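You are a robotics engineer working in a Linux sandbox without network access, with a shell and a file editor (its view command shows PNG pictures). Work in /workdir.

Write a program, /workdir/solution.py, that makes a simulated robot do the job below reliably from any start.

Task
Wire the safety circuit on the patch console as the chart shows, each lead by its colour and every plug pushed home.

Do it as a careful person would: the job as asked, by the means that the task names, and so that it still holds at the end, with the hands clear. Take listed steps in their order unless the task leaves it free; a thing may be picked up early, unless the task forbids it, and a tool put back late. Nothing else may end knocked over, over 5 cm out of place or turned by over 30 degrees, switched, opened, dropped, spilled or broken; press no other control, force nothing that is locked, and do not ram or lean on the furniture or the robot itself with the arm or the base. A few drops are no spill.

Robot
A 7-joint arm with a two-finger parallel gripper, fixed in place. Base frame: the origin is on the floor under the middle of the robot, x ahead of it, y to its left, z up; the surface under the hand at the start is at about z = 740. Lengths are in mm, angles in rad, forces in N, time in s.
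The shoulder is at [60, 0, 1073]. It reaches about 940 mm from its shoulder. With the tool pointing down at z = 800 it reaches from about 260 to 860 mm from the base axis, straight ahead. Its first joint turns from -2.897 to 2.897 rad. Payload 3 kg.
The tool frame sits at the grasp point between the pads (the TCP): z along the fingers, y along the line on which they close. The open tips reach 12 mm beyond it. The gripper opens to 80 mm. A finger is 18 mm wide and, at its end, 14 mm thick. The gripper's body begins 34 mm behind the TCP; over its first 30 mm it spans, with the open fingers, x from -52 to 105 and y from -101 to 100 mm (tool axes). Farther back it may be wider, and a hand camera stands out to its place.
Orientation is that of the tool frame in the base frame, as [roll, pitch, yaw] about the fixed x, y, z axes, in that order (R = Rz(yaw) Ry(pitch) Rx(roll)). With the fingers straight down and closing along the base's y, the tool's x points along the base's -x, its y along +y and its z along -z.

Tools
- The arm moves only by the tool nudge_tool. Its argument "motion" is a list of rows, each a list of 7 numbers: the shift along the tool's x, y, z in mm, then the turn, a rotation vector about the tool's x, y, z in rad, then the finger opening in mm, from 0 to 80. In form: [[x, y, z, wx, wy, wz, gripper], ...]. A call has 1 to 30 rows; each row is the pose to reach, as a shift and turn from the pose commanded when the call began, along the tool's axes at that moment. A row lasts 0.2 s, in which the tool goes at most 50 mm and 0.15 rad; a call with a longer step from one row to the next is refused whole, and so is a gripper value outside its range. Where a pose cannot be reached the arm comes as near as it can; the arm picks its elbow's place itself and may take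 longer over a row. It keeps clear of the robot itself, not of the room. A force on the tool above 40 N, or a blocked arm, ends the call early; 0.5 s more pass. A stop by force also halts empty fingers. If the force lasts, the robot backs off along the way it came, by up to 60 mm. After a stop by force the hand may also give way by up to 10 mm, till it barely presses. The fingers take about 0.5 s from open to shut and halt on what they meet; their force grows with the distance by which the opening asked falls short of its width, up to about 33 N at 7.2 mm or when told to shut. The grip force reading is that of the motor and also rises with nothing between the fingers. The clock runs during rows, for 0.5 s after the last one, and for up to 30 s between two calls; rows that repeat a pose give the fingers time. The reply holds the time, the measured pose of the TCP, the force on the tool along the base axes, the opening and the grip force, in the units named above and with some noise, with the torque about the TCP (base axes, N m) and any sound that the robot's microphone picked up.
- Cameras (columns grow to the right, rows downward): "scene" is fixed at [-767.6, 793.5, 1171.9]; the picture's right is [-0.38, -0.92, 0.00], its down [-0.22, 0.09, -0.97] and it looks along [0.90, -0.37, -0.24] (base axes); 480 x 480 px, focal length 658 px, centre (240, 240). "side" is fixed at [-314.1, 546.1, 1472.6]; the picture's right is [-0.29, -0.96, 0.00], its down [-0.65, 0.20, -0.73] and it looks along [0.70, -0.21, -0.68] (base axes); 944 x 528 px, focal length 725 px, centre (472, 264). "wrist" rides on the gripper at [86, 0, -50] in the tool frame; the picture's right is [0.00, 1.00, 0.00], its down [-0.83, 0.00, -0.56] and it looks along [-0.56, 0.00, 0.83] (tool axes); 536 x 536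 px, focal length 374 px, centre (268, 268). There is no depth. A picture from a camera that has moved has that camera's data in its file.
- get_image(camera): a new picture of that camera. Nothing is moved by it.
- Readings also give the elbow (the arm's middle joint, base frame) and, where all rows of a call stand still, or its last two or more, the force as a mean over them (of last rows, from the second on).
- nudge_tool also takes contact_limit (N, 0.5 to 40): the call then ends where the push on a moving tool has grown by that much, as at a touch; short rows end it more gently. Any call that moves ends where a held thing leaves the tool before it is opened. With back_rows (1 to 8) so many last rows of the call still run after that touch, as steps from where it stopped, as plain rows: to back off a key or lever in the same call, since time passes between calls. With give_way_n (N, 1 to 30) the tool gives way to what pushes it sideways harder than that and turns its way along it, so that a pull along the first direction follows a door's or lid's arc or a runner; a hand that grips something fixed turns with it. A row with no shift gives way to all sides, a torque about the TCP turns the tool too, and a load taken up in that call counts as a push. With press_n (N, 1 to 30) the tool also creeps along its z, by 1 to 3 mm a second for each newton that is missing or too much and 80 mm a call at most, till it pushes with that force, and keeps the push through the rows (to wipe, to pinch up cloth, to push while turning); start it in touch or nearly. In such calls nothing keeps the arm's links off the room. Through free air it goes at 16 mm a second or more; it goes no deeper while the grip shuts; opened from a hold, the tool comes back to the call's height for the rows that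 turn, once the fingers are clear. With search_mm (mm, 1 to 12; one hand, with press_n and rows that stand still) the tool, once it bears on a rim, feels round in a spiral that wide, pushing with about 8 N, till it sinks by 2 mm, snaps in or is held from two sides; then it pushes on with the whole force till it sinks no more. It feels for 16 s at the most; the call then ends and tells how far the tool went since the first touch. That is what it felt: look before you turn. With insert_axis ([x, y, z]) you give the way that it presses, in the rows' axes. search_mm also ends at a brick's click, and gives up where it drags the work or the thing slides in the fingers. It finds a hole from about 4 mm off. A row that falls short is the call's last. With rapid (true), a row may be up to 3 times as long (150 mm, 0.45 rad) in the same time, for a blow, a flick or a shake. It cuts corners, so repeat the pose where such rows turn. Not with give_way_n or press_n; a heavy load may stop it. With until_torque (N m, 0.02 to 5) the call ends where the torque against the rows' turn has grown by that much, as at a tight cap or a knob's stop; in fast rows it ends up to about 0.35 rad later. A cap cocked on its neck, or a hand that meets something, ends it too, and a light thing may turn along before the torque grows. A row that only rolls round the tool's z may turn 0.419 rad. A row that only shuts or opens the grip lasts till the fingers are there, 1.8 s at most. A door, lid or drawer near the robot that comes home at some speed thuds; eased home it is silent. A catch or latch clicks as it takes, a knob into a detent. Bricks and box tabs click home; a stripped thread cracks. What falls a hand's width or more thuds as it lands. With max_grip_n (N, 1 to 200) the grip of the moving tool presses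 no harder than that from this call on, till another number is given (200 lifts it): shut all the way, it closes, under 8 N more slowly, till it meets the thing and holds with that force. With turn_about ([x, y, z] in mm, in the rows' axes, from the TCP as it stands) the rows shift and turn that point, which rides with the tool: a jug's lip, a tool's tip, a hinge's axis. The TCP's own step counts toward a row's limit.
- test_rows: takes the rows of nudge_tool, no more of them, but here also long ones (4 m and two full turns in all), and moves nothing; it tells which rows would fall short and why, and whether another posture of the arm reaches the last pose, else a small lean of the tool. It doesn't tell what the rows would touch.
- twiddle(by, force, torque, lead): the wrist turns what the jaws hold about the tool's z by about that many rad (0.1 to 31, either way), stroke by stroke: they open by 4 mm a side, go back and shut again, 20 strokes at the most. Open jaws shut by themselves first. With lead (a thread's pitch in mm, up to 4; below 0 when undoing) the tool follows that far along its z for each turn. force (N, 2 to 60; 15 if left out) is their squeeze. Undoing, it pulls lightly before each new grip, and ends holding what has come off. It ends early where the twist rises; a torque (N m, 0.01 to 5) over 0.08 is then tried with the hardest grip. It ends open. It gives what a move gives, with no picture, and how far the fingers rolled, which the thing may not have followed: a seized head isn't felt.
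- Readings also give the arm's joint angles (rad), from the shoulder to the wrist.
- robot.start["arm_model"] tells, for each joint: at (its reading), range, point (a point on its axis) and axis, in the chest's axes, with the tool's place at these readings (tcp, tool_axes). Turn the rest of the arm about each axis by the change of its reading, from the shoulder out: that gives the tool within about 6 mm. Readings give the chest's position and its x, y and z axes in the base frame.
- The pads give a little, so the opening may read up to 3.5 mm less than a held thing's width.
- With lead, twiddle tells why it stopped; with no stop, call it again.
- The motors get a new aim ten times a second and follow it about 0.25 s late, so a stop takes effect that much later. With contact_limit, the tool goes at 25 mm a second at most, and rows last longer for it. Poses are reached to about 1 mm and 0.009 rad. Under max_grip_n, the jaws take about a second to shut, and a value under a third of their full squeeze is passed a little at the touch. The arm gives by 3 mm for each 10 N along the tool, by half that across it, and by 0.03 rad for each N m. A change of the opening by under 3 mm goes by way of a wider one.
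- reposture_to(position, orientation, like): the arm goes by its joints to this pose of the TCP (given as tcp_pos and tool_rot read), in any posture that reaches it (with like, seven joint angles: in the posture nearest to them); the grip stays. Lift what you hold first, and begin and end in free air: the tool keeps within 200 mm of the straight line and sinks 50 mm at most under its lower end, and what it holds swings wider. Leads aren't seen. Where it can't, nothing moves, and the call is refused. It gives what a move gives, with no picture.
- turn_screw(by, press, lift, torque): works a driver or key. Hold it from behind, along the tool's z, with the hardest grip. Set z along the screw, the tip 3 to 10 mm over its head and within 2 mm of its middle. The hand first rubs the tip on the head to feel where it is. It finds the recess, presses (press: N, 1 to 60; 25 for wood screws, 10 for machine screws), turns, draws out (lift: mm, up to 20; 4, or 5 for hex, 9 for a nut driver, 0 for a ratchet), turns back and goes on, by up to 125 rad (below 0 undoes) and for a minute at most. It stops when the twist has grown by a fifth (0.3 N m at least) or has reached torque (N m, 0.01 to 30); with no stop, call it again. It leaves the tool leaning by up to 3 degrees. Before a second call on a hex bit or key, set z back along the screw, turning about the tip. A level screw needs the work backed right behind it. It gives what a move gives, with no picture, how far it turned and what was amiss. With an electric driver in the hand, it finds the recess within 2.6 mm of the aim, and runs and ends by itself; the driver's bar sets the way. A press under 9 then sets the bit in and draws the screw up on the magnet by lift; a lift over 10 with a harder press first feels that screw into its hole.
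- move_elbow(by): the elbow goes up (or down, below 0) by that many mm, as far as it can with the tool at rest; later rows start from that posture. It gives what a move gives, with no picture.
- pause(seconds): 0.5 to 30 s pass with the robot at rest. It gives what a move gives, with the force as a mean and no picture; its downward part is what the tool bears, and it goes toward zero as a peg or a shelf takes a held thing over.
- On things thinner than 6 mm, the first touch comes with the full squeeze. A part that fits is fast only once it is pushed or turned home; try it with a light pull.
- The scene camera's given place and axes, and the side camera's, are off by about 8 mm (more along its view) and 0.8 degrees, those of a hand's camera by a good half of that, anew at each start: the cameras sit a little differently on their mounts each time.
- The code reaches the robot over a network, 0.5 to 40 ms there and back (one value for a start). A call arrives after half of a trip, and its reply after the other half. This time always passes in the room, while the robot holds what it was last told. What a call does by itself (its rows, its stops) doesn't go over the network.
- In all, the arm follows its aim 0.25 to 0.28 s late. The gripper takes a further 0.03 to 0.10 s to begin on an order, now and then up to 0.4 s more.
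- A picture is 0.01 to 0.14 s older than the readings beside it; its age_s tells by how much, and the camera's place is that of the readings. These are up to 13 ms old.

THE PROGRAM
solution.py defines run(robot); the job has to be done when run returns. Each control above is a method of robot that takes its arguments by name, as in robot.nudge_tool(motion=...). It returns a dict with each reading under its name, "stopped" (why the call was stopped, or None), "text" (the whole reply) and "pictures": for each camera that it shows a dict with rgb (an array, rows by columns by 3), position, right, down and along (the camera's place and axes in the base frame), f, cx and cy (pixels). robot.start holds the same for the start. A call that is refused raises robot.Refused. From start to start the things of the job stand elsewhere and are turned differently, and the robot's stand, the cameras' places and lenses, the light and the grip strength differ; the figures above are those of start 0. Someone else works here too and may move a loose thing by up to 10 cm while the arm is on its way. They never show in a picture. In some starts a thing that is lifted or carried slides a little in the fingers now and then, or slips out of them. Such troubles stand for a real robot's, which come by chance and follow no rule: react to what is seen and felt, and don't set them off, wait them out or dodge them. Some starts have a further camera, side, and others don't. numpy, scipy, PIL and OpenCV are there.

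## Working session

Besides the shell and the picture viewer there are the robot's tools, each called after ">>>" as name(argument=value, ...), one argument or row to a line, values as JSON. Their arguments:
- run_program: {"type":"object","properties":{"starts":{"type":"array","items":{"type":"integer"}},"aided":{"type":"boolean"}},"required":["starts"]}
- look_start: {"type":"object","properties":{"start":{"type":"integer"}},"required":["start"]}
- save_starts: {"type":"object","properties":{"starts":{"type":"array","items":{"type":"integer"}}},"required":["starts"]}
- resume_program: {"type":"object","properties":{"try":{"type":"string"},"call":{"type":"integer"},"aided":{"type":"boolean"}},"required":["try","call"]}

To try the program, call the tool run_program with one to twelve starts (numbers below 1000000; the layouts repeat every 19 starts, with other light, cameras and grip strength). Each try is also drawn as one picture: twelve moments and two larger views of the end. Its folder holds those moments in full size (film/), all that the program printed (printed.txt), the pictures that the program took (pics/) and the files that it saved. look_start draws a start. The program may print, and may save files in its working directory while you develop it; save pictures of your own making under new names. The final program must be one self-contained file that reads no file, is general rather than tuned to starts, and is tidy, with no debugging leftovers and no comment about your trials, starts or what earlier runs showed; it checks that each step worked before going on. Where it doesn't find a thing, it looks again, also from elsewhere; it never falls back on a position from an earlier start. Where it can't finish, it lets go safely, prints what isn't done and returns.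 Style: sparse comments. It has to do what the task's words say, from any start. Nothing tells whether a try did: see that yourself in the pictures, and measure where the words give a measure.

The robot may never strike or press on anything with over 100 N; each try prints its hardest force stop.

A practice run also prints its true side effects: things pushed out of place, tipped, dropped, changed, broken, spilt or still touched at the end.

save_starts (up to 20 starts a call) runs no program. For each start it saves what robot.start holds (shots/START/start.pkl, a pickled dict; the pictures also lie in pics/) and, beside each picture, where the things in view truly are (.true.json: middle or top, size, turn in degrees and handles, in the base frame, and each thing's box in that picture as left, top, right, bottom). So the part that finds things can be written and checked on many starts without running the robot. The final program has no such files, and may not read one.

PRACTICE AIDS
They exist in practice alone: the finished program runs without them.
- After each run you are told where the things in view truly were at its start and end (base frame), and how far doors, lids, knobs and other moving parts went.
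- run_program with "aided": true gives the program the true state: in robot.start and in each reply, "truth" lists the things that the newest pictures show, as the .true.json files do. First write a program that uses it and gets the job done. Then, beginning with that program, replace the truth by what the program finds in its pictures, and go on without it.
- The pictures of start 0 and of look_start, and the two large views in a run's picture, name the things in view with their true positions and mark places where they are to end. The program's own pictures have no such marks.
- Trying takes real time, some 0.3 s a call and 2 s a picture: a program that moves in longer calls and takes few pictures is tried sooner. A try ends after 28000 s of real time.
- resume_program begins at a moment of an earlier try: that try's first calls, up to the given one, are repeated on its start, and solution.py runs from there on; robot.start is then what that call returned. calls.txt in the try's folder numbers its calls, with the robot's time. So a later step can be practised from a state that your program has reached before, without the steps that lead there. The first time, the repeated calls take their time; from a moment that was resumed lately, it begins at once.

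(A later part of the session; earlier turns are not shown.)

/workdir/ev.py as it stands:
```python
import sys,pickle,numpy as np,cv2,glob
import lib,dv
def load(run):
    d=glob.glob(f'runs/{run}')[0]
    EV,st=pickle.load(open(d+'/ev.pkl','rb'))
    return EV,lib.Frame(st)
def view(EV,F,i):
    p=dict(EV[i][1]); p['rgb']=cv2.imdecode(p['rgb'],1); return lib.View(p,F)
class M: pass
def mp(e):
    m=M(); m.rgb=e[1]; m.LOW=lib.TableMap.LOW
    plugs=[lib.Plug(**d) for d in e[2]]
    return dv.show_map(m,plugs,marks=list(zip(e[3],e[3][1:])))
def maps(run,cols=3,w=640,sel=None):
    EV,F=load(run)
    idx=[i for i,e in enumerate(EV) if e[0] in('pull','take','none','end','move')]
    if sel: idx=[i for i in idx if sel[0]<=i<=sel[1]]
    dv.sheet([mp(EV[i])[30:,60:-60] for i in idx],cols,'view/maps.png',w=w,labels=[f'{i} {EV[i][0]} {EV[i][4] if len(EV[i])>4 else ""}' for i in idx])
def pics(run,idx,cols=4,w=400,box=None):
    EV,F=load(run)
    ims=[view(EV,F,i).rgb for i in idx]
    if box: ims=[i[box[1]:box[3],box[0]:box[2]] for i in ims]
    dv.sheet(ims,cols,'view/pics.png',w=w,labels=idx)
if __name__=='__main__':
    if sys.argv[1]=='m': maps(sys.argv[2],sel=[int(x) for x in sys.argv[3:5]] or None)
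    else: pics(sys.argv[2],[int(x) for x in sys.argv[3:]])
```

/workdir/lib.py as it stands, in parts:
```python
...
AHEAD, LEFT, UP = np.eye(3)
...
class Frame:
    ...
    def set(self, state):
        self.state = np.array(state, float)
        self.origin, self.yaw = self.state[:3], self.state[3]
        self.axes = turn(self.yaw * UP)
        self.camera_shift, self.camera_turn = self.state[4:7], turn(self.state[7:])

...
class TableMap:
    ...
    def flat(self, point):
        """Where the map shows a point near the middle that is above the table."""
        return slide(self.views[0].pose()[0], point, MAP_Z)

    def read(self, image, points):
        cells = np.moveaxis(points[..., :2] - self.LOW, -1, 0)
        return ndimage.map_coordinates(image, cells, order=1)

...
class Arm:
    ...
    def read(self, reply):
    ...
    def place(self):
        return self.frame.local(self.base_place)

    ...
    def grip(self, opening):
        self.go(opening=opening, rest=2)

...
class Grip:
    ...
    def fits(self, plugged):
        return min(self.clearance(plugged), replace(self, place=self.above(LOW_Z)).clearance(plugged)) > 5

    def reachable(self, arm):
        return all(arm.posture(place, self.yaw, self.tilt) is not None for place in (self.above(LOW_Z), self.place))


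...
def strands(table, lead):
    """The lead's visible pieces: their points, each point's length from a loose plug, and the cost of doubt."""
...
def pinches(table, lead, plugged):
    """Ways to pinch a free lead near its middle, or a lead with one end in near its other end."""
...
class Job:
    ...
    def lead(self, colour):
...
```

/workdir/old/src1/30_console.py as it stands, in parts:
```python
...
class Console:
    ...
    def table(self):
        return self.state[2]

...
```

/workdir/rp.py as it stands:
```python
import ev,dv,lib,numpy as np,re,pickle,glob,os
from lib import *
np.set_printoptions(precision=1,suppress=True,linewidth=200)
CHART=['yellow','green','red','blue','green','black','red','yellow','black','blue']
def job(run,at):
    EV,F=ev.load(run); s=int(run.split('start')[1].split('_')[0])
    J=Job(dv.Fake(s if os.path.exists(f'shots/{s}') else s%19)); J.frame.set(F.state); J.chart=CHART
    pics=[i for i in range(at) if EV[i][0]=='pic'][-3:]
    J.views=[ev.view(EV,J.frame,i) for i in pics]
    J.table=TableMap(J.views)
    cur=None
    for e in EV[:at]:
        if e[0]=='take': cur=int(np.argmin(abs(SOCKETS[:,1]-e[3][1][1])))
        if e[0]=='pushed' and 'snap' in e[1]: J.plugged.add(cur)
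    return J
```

>>> run_program(
  starts=[4,9,11,16,15,18],
)

```text
start 4: the program ran to its end; ended at 1054 s after 510 calls; force stops 0; side effects: none; picture: runs/012_start4/film.png
truly, at the start (base frame, mm): red lead middle [425.0, 258.0, 743.0]; red plug middle [376.0, 395.0, 746.0], turned 104.0 degrees; red plug middle [417.0, 404.0, 746.0], turned 105.0 degrees; yellow lead middle [154.0, 591.0, 743.0]; yellow plug middle [166.0, 445.0, 746.0], turned -42.0 degrees; yellow plug middle [208.0, 455.0, 746.0], turned 134.0 degrees; green lead middle [375.0, 180.0, 741.0]; green plug middle [318.0, 314.0, 746.0], turned 14.0 degrees; green plug middle [359.0, 325.0, 746.0], turned 27.0 degrees; black lead middle [253.0, 644.0, 743.0]; black plug middle [326.0, 517.0, 746.0], turned 122.0 degrees; black plug middle [359.0, 543.0, 746.0], turned 115.0 degrees; blue lead middle [103.0, 613.0, 744.0]; blue plug middle [219.0, 528.0, 746.0], turned 131.0 degrees; blue plug middle [238.0, 554.0, 746.0], turned -35.0 degrees; wiring chart middle [637.0, 671.0, 908.0], turned -45.0 degrees
truly, at the end (base frame, mm): red lead middle [297.0, 462.0, 759.0]; red plug middle [314.0, 632.0, 782.0], turned -34.0 degrees; red plug middle [450.0, 497.0, 782.0], turned 129.0 degrees; yellow lead middle [295.0, 499.0, 782.0]; yellow plug middle [246.0, 700.0, 782.0], turned 139.0 degrees; yellow plug middle [484.0, 463.0, 782.0], turned -124.0 degrees; green lead middle [252.0, 523.0, 764.0]; green plug middle [280.0, 666.0, 782.0], turned -58.0 degrees; green plug middle [382.0, 565.0, 782.0], turned 170.0 degrees; black lead middle [346.0, 440.0, 772.0]; black plug middle [416.0, 531.0, 782.0], turned 35.0 degrees; black plug middle [518.0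, 429.0, 782.0], turned -33.0 degrees; blue lead middle [384.0, 439.0, 779.0]; blue plug middle [348.0, 598.0, 782.0], turned -63.0 degrees; blue plug middle [552.0, 395.0, 782.0], turned -57.0 degrees; wiring chart middle [637.0, 671.0, 908.0], turned -45.0 degrees
yellow lead: the plug is covered; trying again
17 steps

start 9: the program ran to its end; ended at 1310 s after 638 calls; force stops 0; side effects: none; picture: runs/012_start9/film.png
truly, at the start (base frame, mm): red lead middle [619.0, 204.0, 743.0]; red plug middle [552.0, 334.0, 746.0], turned 111.0 degrees; red plug middle [591.0, 347.0, 746.0], turned 112.0 degrees; yellow lead middle [236.0, 397.0, 749.0]; yellow plug middle [309.0, 267.0, 746.0], turned -158.0 degrees; yellow plug middle [335.0, 297.0, 746.0], turned 8.0 degrees; green lead middle [515.0, 68.0, 743.0]; green plug middle [431.0, 188.0, 746.0], turned 96.0 degrees; green plug middle [469.0, 207.0, 746.0], turned 94.0 degrees; black lead middle [329.0, 404.0, 745.0]; black plug middle [457.0, 342.0, 746.0], turned -105.0 degrees; black plug middle [477.0, 384.0, 746.0], turned -166.0 degrees; blue lead middle [298.0, 402.0, 744.0]; blue plug middle [388.0, 291.0, 746.0], turned 56.0 degrees; blue plug middle [420.0, 316.0, 746.0], turned -36.0 degrees; wiring chart middle [734.0, 586.0, 908.0], turned -50.0 degrees
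truly, at the end (base frame, mm): red lead middle [403.0, 382.0, 756.0]; red plug middle [420.0, 526.0, 782.0], turned -88.0 degrees; red plug middle [556.0, 391.0, 782.0], turned -98.0 degrees; yellow lead middle [414.0, 433.0, 786.0]; yellow plug middle [590.0, 357.0, 782.0], turned 136.0 degrees; yellow plug middle [352.0, 594.0, 782.0], turned 130.0 degrees; green lead middle [355.0, 424.0, 764.0]; green plug middle [488.0, 459.0, 782.0], turned -120.0 degrees; green plug middle [386.0, 560.0, 782.0], turned -123.0 degrees; black lead middle [469.0, 313.0, 761.0]; black plug middle [624.0, 323.0, 782.0], turned -58.0 degrees; black plug middle [522.0, 425.0, 782.0], turned 134.0 degrees; blue lead middle [504.0, 380.0, 777.0]; blue plug middle [657.0, 288.0, 782.0], turned -43.0 degrees; blue plug middle [454.0, 492.0, 782.0], turned 162.0 degrees; wiring chart middle [734.0, 586.0, 908.0], turned -50.0 degrees
blue lead: the lead is caught; trying again
blue lead: the cable is too near the console; trying again
blue lead: the lead is caught; trying again
blue lead: the plug isn't square in the fingers; trying again
blue lead: the plug isn't square in the fingers; trying again
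yellow lead: the cable was missed; trying again
23 steps

start 11: the program ran to its end; ended at 962 s after 474 calls; force stops 0; side effects: none; picture: runs/012_start11/film.png
truly, at the start (base frame, mm): red lead middle [499.0, -178.0, 743.0]; red plug middle [479.0, -33.0, 746.0], turned 92.0 degrees; red plug middle [521.0, -34.0, 746.0], turned 93.0 degrees; yellow lead middle [505.0, 192.0, 743.0]; yellow plug middle [444.0, 59.0, 746.0], turned 82.0 degrees; yellow plug middle [484.0, 47.0, 746.0], turned 84.0 degrees; green lead middle [293.0, -81.0, 742.0]; green plug middle [317.0, 63.0, 746.0], turned -17.0 degrees; green plug middle [357.0, 50.0, 746.0], turned 2.0 degrees; black lead middle [536.0, 330.0, 743.0]; black plug middle [513.0, 192.0, 746.0], turned 46.0 degrees; black plug middle [554.0, 181.0, 746.0], turned 79.0 degrees; blue lead middle [353.0, 288.0, 743.0]; blue plug middle [420.0, 158.0, 746.0], turned 112.0 degrees; blue plug middle [454.0, 183.0, 746.0], turned 115.0 degrees
truly, at the end (base frame, mm): red lead middle [448.0, 132.0, 769.0]; red plug middle [569.0, 225.0, 782.0], turned 100.0 degrees; red plug middle [569.0, 33.0, 782.0], turned 158.0 degrees; yellow lead middle [469.0, 151.0, 766.0]; yellow plug middle [569.0, -15.0, 782.0], turned 41.0 degrees; yellow plug middle [569.0, 321.0, 782.0], turned -9.0 degrees; green lead middle [431.0, 187.0, 766.0]; green plug middle [569.0, 273.0, 782.0], turned -100.0 degrees; green plug middle [569.0, 129.0, 782.0], turned -78.0 degrees; black lead middle [441.0, 11.0, 762.0]; black plug middle [569.0, -63.0, 782.0], turned -20.0 degrees; black plug middle [569.0, 81.0, 782.0], turned 13.0 degrees; blue lead middle [467.0, 37.0, 770.0]; blue plug middle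 [569.0, -111.0, 782.0], turned -7.0 degrees; blue plug middle [569.0, 177.0, 782.0], turned 11.0 degrees; wiring chart middle [813.0, 202.0, 908.0], turned -76.0 degrees
15 steps

start 16: the program ran to its end; ended at 1043 s after 503 calls; force stops 0; side effects: none; picture: runs/012_start16/film.png
truly, at the start (base frame, mm): red lead middle [610.0, 248.0, 743.0]; red plug middle [524.0, 366.0, 746.0], turned 120.0 degrees; red plug middle [561.0, 386.0, 746.0], turned 121.0 degrees; yellow lead middle [343.0, 492.0, 744.0]; yellow plug middle [478.0, 445.0, 746.0], turned 167.0 degrees; yellow plug middle [491.0, 485.0, 746.0], turned -166.0 degrees; green lead middle [474.0, 235.0, 742.0]; green plug middle [383.0, 349.0, 746.0], turned 66.0 degrees; green plug middle [419.0, 370.0, 746.0], turned 70.0 degrees; black lead middle [364.0, 698.0, 743.0]; black plug middle [435.0, 570.0, 746.0], turned 121.0 degrees; black plug middle [469.0, 595.0, 746.0], turned 114.0 degrees; blue lead middle [241.0, 512.0, 743.0]; blue plug middle [382.0, 471.0, 746.0], turned 171.0 degrees; blue plug middle [388.0, 513.0, 746.0], turned 170.0 degrees
truly, at the end (base frame, mm): red lead middle [440.0, 484.0, 759.0]; red plug middle [456.0, 632.0, 782.0], turned 115.0 degrees; red plug middle [591.0, 497.0, 782.0], turned 148.0 degrees; yellow lead middle [430.0, 504.0, 761.0]; yellow plug middle [625.0, 463.0, 782.0], turned -65.0 degrees; yellow plug middle [388.0, 700.0, 782.0], turned -174.0 degrees; green lead middle [385.0, 507.0, 763.0]; green plug middle [422.0, 666.0, 782.0], turned -77.0 degrees; green plug middle [524.0, 564.0, 782.0], turned 140.0 degrees; black lead middle [522.0, 398.0, 759.0]; black plug middle [659.0, 429.0, 782.0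], turned -43.0 degrees; black plug middle [558.0, 531.0, 782.0], turned -38.0 degrees; blue lead middle [516.0, 426.0, 773.0]; blue plug middle [693.0, 395.0, 782.0], turned -50.0 degrees; blue plug middle [490.0, 598.0, 782.0], turned -36.0 degrees; wiring chart middle [803.0, 632.0, 908.0], turned -60.0 degrees
red lead: the plug is covered; trying again
17 steps

start 15: the program ran to its end; ended at 1068 s after 500 calls; force stops 0; side effects: none; picture: runs/012_start15/film.png
truly, at the start (base frame, mm): red lead middle [524.0, 228.0, 743.0]; red plug middle [441.0, 349.0, 746.0], turned 118.0 degrees; red plug middle [479.0, 367.0, 746.0], turned 119.0 degrees; yellow lead middle [-2.0, 484.0, 742.0]; yellow plug middle [120.0, 402.0, 746.0], turned -108.0 degrees; yellow plug middle [137.0, 440.0, 746.0], turned -26.0 degrees; green lead middle [333.0, 224.0, 743.0]; green plug middle [266.0, 354.0, 746.0], turned 104.0 degrees; green plug middle [305.0, 368.0, 746.0], turned 98.0 degrees; black lead middle [292.0, 552.0, 743.0]; black plug middle [355.0, 430.0, 746.0], turned 99.0 degrees; black plug middle [394.0, 444.0, 746.0], turned 112.0 degrees; blue lead middle [82.0, 483.0, 743.0]; blue plug middle [222.0, 440.0, 746.0], turned -122.0 degrees; blue plug middle [228.0, 482.0, 746.0], turned -129.0 degrees
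truly, at the end (base frame, mm): red lead middle [274.0, 450.0, 762.0]; red plug middle [279.0, 597.0, 782.0], turned 141.0 degrees; red plug middle [415.0, 461.0, 782.0], turned 170.0 degrees; yellow lead middle [257.0, 467.0, 766.0]; yellow plug middle [211.0, 665.0, 782.0], turned 83.0 degrees; yellow plug middle [448.0, 428.0, 782.0], turned -177.0 degrees; green lead middle [201.0, 494.0, 760.0]; green plug middle [347.0, 529.0, 782.0], turned 43.0 degrees; green plug middle [245.0, 631.0, 782.0], turned 78.0 degrees; black lead middle [333.0, 405.0, 772.0]; black plug middle [482.0, 394.0, 782.0], turned -39.0 degrees; black plug middle [381.0, 495.0, 782.0], turned 141.0 degrees; blue lead middle [334.0, 374.0, 764.0]; blue plug middle [516.0, 360.0, 782.0], turned -41.0 degrees; blue plug middle [313.0, 563.0, 782.0], turned 138.0 degrees; wiring chart middle [475.0, 767.0, 908.0], turned -46.0 degrees
16 steps

start 18: the program ran to its end; ended at 1209 s after 557 calls; force stops 1, the hardest at 40 N; side effects: none; picture: runs/012_start18/film.png
truly, at the start (base frame, mm): red lead middle [506.0, -105.0, 743.0]; red plug middle [477.0, 28.0, 746.0], turned 120.0 degrees; red plug middle [516.0, 43.0, 746.0], turned 108.0 degrees; yellow lead middle [398.0, 266.0, 743.0]; yellow plug middle [328.0, 138.0, 746.0], turned 77.0 degrees; yellow plug middle [368.0, 123.0, 746.0], turned 81.0 degrees; green lead middle [316.0, -107.0, 742.0]; green plug middle [358.0, 32.0, 746.0], turned 29.0 degrees; green plug middle [396.0, 15.0, 746.0], turned 30.0 degrees; black lead middle [513.0, 378.0, 743.0]; black plug middle [520.0, 234.0, 746.0], turned -76.0 degrees; black plug middle [559.0, 236.0, 746.0], turned 91.0 degrees; blue lead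 middle [465.0, 299.0, 745.0]; blue plug middle [422.0, 152.0, 746.0], turned 74.0 degrees; blue plug middle [463.0, 162.0, 746.0], turned 52.0 degrees
truly, at the end (base frame, mm): red lead middle [479.0, 77.0, 770.0]; red plug middle [569.0, 225.0, 782.0], turned -109.0 degrees; red plug middle [569.0, 33.0, 782.0], turned -154.0 degrees; yellow lead middle [479.0, 164.0, 765.0]; yellow plug middle [569.0, 321.0, 782.0], turned -96.0 degrees; yellow plug middle [569.0, -15.0, 782.0], turned -180.0 degrees; green lead middle [444.0, 199.0, 764.0]; green plug middle [569.0, 273.0, 782.0], turned -154.0 degrees; green plug middle [569.0, 129.0, 782.0], turned -141.0 degrees; black lead middle [459.0, 39.0, 759.0]; black plug middle [569.0, 81.0, 782.0], turned -101.0 degrees; black plug middle [569.0, -63.0, 782.0], turned -112.0 degrees; blue lead middle [449.0, 32.0, 763.0]; blue plug middle [569.0, -111.0, 782.0], turned -115.0 degrees; blue plug middle [569.0, 177.0, 782.0], turned 90.0 degrees; wiring chart middle [787.0, 30.0, 908.0], turned -92.0 degrees
yellow lead: the plug is covered; trying again
green lead: the lead is caught; trying again
19 steps
```

```bash
cd /workdir; cp -r src old/src_012; grep -h -B3 -A2 "passed its limit" runs/012_*/log.txt | cut -c1-170; grep -h "spotted" runs/012_*/log.txt | cut -d' ' -f4- | tr -s ' ' | tr '\n' ';'; echo; for s in 4 16 18; do grep -B4 "is covered" runs/012_start$s/log.txt | grep -v "^  " | cut -c1-200; done; grep -c search runs/012_*/log.txt; python ev.py m 012_start9 60 220
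```

```text
  . go t=539.6 [-219.1  215.6   29.3] y=75 t=8.1 e=[0.2 0.8 0.2] 0.2 F=[0.8 1.1 0.6] w=15.9 q=[ 0.63  0.39  0.18  2.62  0.16  0.01 -0.67] 
  . go t=541.2 [-219.2  215.6   17.3] y=75 t=8.1 e=[-0.4 -0.9  0.2] 0.1 F=[1.1 0.1 0.2] w=15.9 q=[ 0.63  0.43  0.18  2.61  0.16 -0.02 -0.68] 
  . go t=542.7 [-218.1  217.3   14. ] y=75 t=8.1 e=[ 0.6  0.4 -0.1] 0.1 F=[ 0.2 -0.4  0.1] w=15.9 q=[ 0.64  0.45  0.17  2.6   0.15 -0.02 -0.67] 
  . go t=543.4 [-218.4  216.8   14.1] y=75 t=8.1 e=[-0.3 -0.5  0.1] 0.0 F=[-1.1 -0.8  3.4] w=3.7 q=[ 0.64  0.45  0.17  2.6   0.15 -0.02 -0.67] ['stopped in row 1: the for
  . go t=545.9 [-220.5  210.9   61.2] y=75 t=8.1 e=[-0.   0.5 -0.8] 0.1 F=[ 0.2 -0.4  0.6] w=3.7 q=[ 0.6   0.28  0.2   2.66  0.16  0.08 -0.67] 
  pic 109
[0.57 0.6 2. ] 0.78;[0.35 0.58 2. ] 0.73;[1.53 0.11 2. ] 0.68;[-0.75 -0.16 2. ] 0.72;[-1.11 0.01 2. ] 0.73;[0.67 0.99 2. ] 0.73;[ 0.16 -0.99 2. ] 0.71;[-1.16 0.41 2. ] 0.71;[-1.15 -0.59 5. ] 0.66;[-3.22 -1.57 2. ] 0.57;[ 1.38 -0.13 2. ] 0.73;[0.88 0.65 2. ] 0.74;[1.2 1.41 2. ] 0.73;[1.68 0.87 3.5 ] 0.69;[-0.72 -0.82 2. ] 0.72;[-0.25 0.62 2. ] 0.74;[ 0.78 -0.77 2. ] 0.69;[0.43 0.87 2. ] 0.68;[ 0.45 -0.48 2. ] 0.68;[-0.06 0.3 3.5 ] 0.76;[0.15 0.07 5. ] 0.80;[-0.86 0.17 2. ] 0.69;[-0.84 0.68 2. ] 0.69;[0.09 0.39 2. ] 0.64;[0.15 0.48 5. ] 0.70;[0.7 2.04 2. ] 0.68;[0.15 0.33 2. ] 0.71;[-0.07 0.3 3.5 ] 0.73;[-0.59 -0.2 2. ] 0.71;[0.24 0.47 2. ] 0.71;[0.08 0.13 3.5 ] 0.77;[ 1.06 -0.32 2. ] 0.69;[-0.55 -0.82 2. ] 0.73;[-0.02 -0.48 5. ] 0.74;[-0.06 -0.59 5. ] 0.73;[ 3.59 2.27 18.5 ] 0.74;[ 2.78 -1.47 18.5 ] 0.77;[-10.68 23.28 39.5 ] 0.78;[-13.87 28.19 45.5 ] 0.82;[-5.19 15.98 30.5 ] 0.68;[ 0.55 -0.7 2. ] 0.77;[ 0.21 -0.6 3.5 ] 0.81;
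NOTE 151 refined [-0.3   0.08  0.  ] -0.9 0.92
grip None
NOTE 152 trouble the plug is covered
NOTE 86 refined [0.47 2.74 0.  ] 1.4 0.60
grip Grip(place=array([-114.83, -140.63,   20.  ]), yaw=np.float64(1.1287171374397469), tilt=np.float64(0.4363323129985824), opening=np.float64(27.20982923367603), cost=np.float64(132.99109890890136))
NOTE 87 trouble the plug is covered
NOTE 100 refined [1.31 2.28 0.  ] 2.3 0.97
grip Grip(place=array([-220.33,  -15.58,   20.  ]), yaw=np.float64(-1.5463545545675037), tilt=np.float64(0.4363323129985824), opening=np.float64(27.20982923367603), cost=np.float64(245.05801223041792)
NOTE 101 trouble the plug is covered
runs/012_start11/log.txt:1
runs/012_start15/log.txt:0
runs/012_start16/log.txt:4
runs/012_start18/log.txt:0
runs/012_start4/log.txt:0
runs/012_start9/log.txt:1
```

View /workdir/view/maps.png

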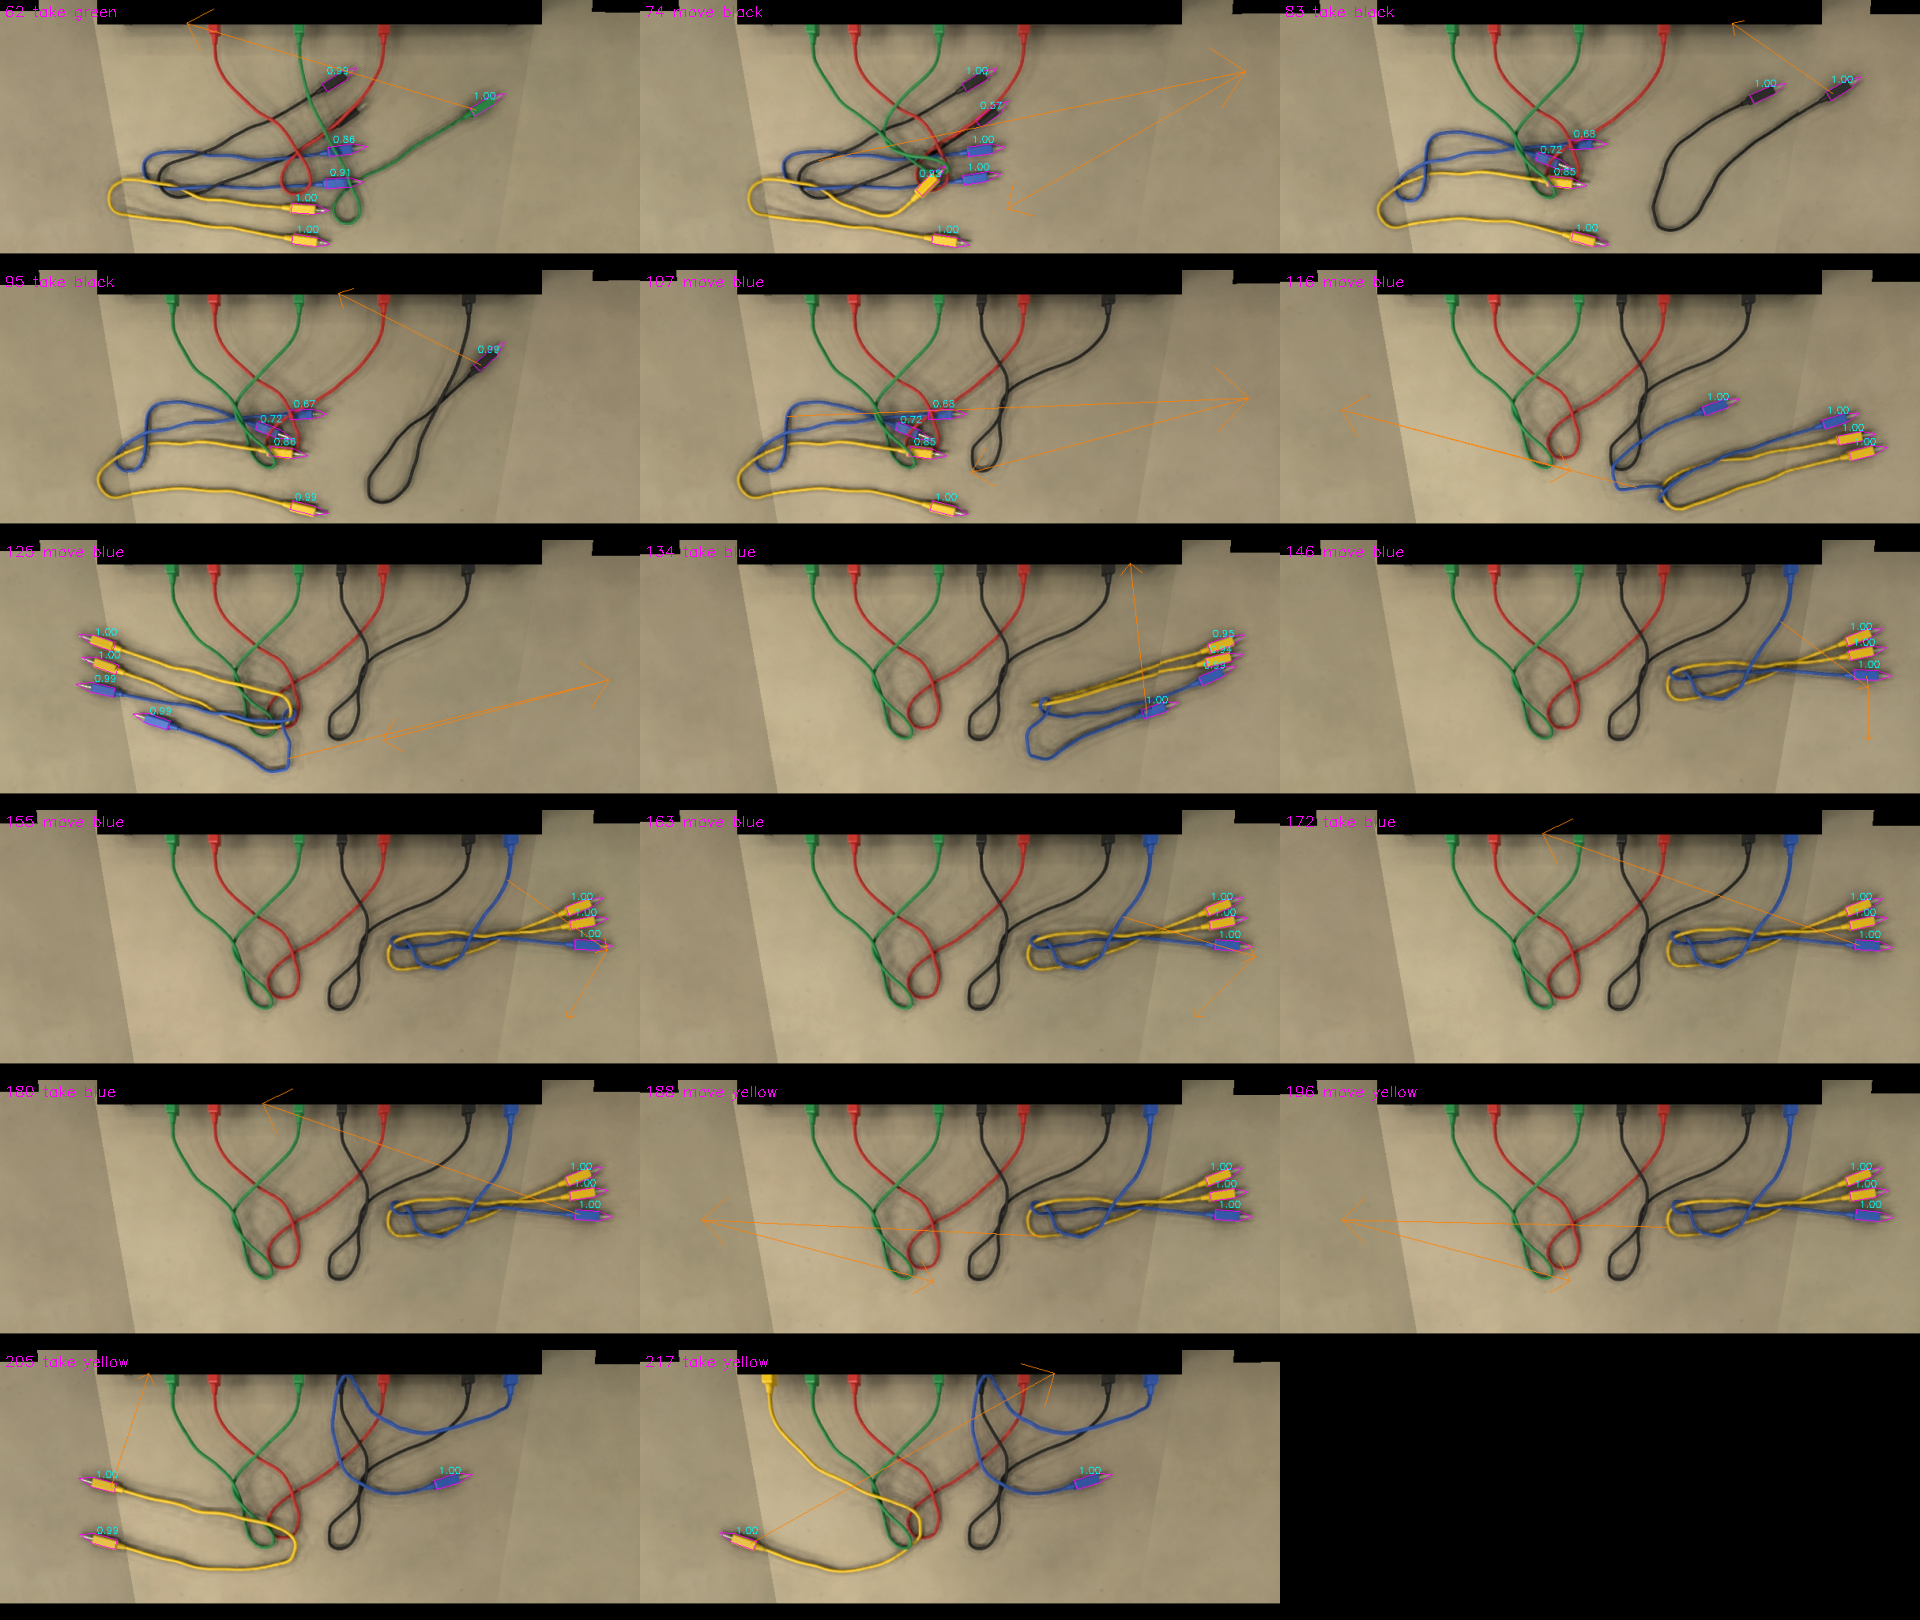

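```bash
cd /workdir; cat > v20.py <<'E'
from rp import *
J=job('012_start9',146); l=J.lead('blue'); print([len(c) for c in l.cables], J.table.flat(l.anchor-15*AHEAD))
for pts,L,d in strands(J.table,l): print(pts[0],pts[-1],len(pts),L[0],L[-1],d)
P=sorted(pinches(J.table,l,J.plugged),key=lambda p:p.grip.cost); seen=set()
for p in P:
    k=tuple(p.grip.place[:2])
    if k not in seen and len(seen)<8:
        seen.add(k); print(p.grip.place,round(np.degrees(p.grip.yaw)),round(p.grip.cost),p.length,p.grip.fits(J.plugged),p.grip.reachable(J.arm))
E
python v20.py; grep -h "go t=" runs/01[12]_*/log.txt | grep "stopped" | awk -F'[][]' '{split($2,a," "); if(a[3]<22) print a[3], $3}' | cut -c1-40 | tr '\n' ';'; sed -n '/NOTE 172/,/NOTE 188/p' runs/012_start9/log.txt | grep "w=[0-9]\.\|w=1[0-9]\.\|grip\|refined" | cut -c1-200
```

```text
[60] [   4.8 -242.3    4. ]
[-141.2 -311.1    4. ] [-137.4 -107.5    4. ] 60 0.0 236.0 0
[-138.1 -108.9    4. ] [  -2.5 -236.4    4. ] 67 271.0 535.0 40
[-137.7 -107.1    4. ] [  -4. -249.    4.] 67 271.0 535.0 40
[-138.2  -88.9    4. ] [-143.5 -351.5    4. ] 68 100.0 100.0 100
[  -2.1 -249.9    4. ] [  -2.1 -235.3    4. ] 148 -53.0 535.0 40
[ -73.7 -229.2   14.1] 0 136 23.0 True True
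[-106.  -205.8   14.1] -18 138 63.0 True True
[ -99.6 -210.5   14.1] -21 140 55.0 True True
[ -80.7 -225.2   14.1] -3 140 31.0 True True
[ -87.1 -220.5   14.1] -9 146 39.0 True True
[ -93.1 -215.2   14.1] -9 151 47.0 True True
[-113.  -201.8   14.1] -1 163 71.0 True True
[-143.5 -335.5   14.1] 90 184 100.0 True True
15.1  y=88 t=24.8 e=;19.7  y=-79 t=25.2 e=;18.7  y=58 t=24.7 e=;13.6  y=-48 t=8.0 e=;14.1  y=75 t=8.1 e=;17.2  y=-89 t=7.8 e=;17.2  y=76 t=8.0 e=;NOTE 174 refined [1.22 2.06 0.  ] 0.8 0.83
grip Grip(place=array([-140.52, -327.34,   20.  ]), yaw=np.float64(-1.90599806382466), tilt=np.float64(0.4363323129985824), opening=np.float64(25.791991717033), cost=np.float64(530.8873184255721))
  . go t=988.7 [-139.2 -325.    27. ] y=-109 t=24.9 e=[-0.1  0.1  0.2] 0.0 F=[0.1 0.1 0.8] w=0.0 q=[ 0.75  0.73 -0.49  2.04 -0.28  0.41  1.76] 
  . go t=990.0 [-139.2 -325.    27. ] y=-109 t=24.9 e=[-0. -0.  0.] 0.0 F=[0.  0.1 0.3] w=11.9 q=[ 0.76  0.73 -0.49  2.04 -0.28  0.41  1.76] 
  . go t=992.6 [-131.3 -305.1   72.8] y=-109 t=24.9 e=[1.1 0.2 0.8] 0.1 F=[-0.4  0.9 -0.3] w=11.9 q=[ 0.82  0.61 -0.52  2.08 -0.3   0.5   1.77] 
  . go t=1000.2 [-130.4 -303.8  249.3] y=-109 t=0.0 e=[ 0.8  1.3 -0.7] 0.1 F=[-0.8 -0.6 -0.3] w=11.9 q=[ 0.57  0.23 -0.34  2.    0.1   0.92  1.29] 
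NOTE 182 refined [1.08 1.74 0.  ] 0.2 0.83
grip Grip(place=array([-140.27, -327.54,   20.  ]), yaw=np.float64(-1.9049108873235965), tilt=np.float64(0.4363323129985824), opening=np.float64(25.791991717033), cost=np.float64(610.8061346389047))
  . go t=1018.5 [-138.1 -324.3   27.1] y=-109 t=25.2 e=[0.  0.  0.2] 0.3 F=[0.  0.3 0.6] w=0.0 q=[ 0.82  0.76 -0.55  2.05 -0.19  0.4   1.7 ] 
  . go t=1019.6 [-137.8 -324.4   27.1] y=-109 t=25.1 e=[ 0.3 -0.1  0. ] 0.3 F=[ 1.  -0.2  2.8] w=12.1 q=[ 0.82  0.75 -0.54  2.04 -0.19  0.41  1.69] 
  . go t=1022.1 [-130.7 -304.8   72. ] y=-109 t=25.1 e=[ 0.4 -0.3  0. ] 0.4 F=[0.3 0.3 0.8] w=12.0 q=[ 0.89  0.64 -0.58  2.08 -0.21  0.5   1.71] 
  . go t=1029.7 [-129.1 -305.8  249.1] y=-109 t=0.1 e=[ 1.6 -1.  -0.9] 0.2 F=[ 0.2 -0.4 -1. ] w=12.0 q=[ 0.65  0.25 -0.43  1.99  0.13  0.93  1.27] 
pinch Pinch(grip=Grip(place=array([-168.25, -100.01,   14.14]), yaw=np.float64(1.323002155733306), tilt=np.float64(0.13962634015954636), opening=np.float64(16.0), cost=np.float64(26.45757036803348)), 
```

```bash
cd /workdir; cat > v21.py <<'E'
import re,sys,glob,numpy as np
for f in sorted(glob.glob(sys.argv[1]+'/log.txt')):
    L=open(f).read().split('\n'); out=[]
    for i,l in enumerate(L):
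        if ' pushed ' in l:
            p=np.array(re.search(r'\[(.*?)\]',l).group(1).split(),float)
            j=i
            while not L[j].startswith('  pic'): j-=1
            q=np.array(re.search(r'\[(.*?)\]',L[j-1]).group(1).split(),float)
            s='S' if any('search' in x and 'NOTE' in x for x in L[j:i]) else ''
            out.append(f"{s}{'' if 'snap' in l else 'X'}({p[0]:.0f},{p[1]:.1f},{p[2]+42-q[2]:.1f})")
    print(f[5:-8],*out)
E
python v21.py 'runs/01[12]_*'
```

```text
011_start0 S(-27,0.4,-2.0) SX(-32,0.6,1.9) (-26,0.3,0.6) (-27,0.8,-0.5) (-27,-0.0,-0.6) (-25,0.4,0.2) (-28,0.4,-1.1) (-27,0.4,0.0) (-27,0.3,-0.3) (-25,0.4,-0.9) (-28,0.3,0.7)
011_start1 (-26,-0.6,-1.2) (-25,-0.7,-1.0) (-25,-1.0,-0.2) S(-25,-0.9,-1.3) (-27,-0.3,-0.1) (-27,-0.6,0.3) (-26,-0.9,-0.5) (-28,-0.3,-0.4) (-25,-0.5,-0.8) (-25,-0.5,-0.2)
011_start11 (-22,-0.1,-0.8) (-21,-0.4,-0.7) (-23,-0.3,-0.6) (-23,-0.5,-0.1) (-22,-0.3,-0.2) S(-23,-0.1,-1.2) (-22,-0.4,0.1) (-22,-0.5,-1.0) (-24,-0.4,0.7)
011_start13 (-23,0.9,-0.2) (-24,0.7,-0.6) (-24,0.7,-0.1) (-23,1.2,0.3) (-24,1.0,-1.3) S(-25,0.6,2.4) (-25,0.5,0.6) (-26,0.4,0.4) (-25,0.7,-1.0) (-23,0.8,0.3)
011_start4 (-26,0.0,-0.5) (-25,-0.1,-0.2) (-25,0.0,-0.9) (-26,0.6,0.7) (-26,0.4,-1.2) (-26,0.5,-1.5) (-25,0.4,-0.8) (-26,0.2,0.0)
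011_start9 (-24,0.4,-0.1) (-24,0.3,0.6) (-23,0.1,-0.0) (-25,0.3,-0.3) (-23,0.2,0.4) (-24,0.6,-1.1) (-24,0.4,0.2) (-24,-0.0,0.4) (-24,0.2,-0.2)
012_start11 (-22,-0.1,0.1) (-23,-0.4,-0.7) (-23,-0.2,-0.6) (-23,-0.1,-0.7) SX(-30,-0.3,-1.1) (-24,-0.4,0.3) (-21,-0.3,1.2) (-22,-0.3,-1.0) (-22,-0.5,-0.4) (-23,-0.4,-0.4) (-22,-0.2,-0.2)
012_start15 (-26,0.3,-0.0) (-27,0.9,-0.2) (-25,0.6,-0.5) (-26,0.9,-0.4) (-25,0.6,0.3) (-24,0.9,0.3) (-25,0.8,0.2) (-25,0.8,0.1) (-27,0.4,-0.1) (-26,0.9,0.2)
012_start16 (-25,1.5,-0.8) (-26,1.2,0.2) (-25,1.6,-1.2) S(-25,1.3,0.8) (-24,1.6,-0.6) S(-23,1.5,0.9) (-26,1.3,0.1) S(-25,1.4,0.2) (-27,1.1,0.3) S(-25,1.3,0.8)
012_start18 (-24,0.8,-0.4) (-26,0.7,-0.5) (-25,0.9,-0.1) (-25,0.8,0.1) (-24,0.5,0.0) (-25,0.5,-0.5) (-25,0.6,-0.7) (-26,0.9,-0.4) (-23,0.8,-0.5) (-28,0.5,-1.0)
012_start4 (-26,-0.2,-0.7) (-27,0.2,0.1) (-25,0.1,-0.4) (-26,0.6,0.1) (-26,0.2,-0.3) (-25,0.3,-0.3) (-26,-0.2,-0.4) (-26,0.0,-0.3) (-26,0.2,-1.3) (-25,0.4,-0.6)
012_start9 (-24,0.2,0.3) (-25,0.2,-0.3) (-24,0.1,-1.0) (-25,0.0,-0.5) (-24,0.0,-0.6) (-24,0.2,-0.2) (-25,0.3,-0.7) (-24,0.4,-0.3) S(-25,0.3,0.4) (-25,-0.1,-1.4)
```

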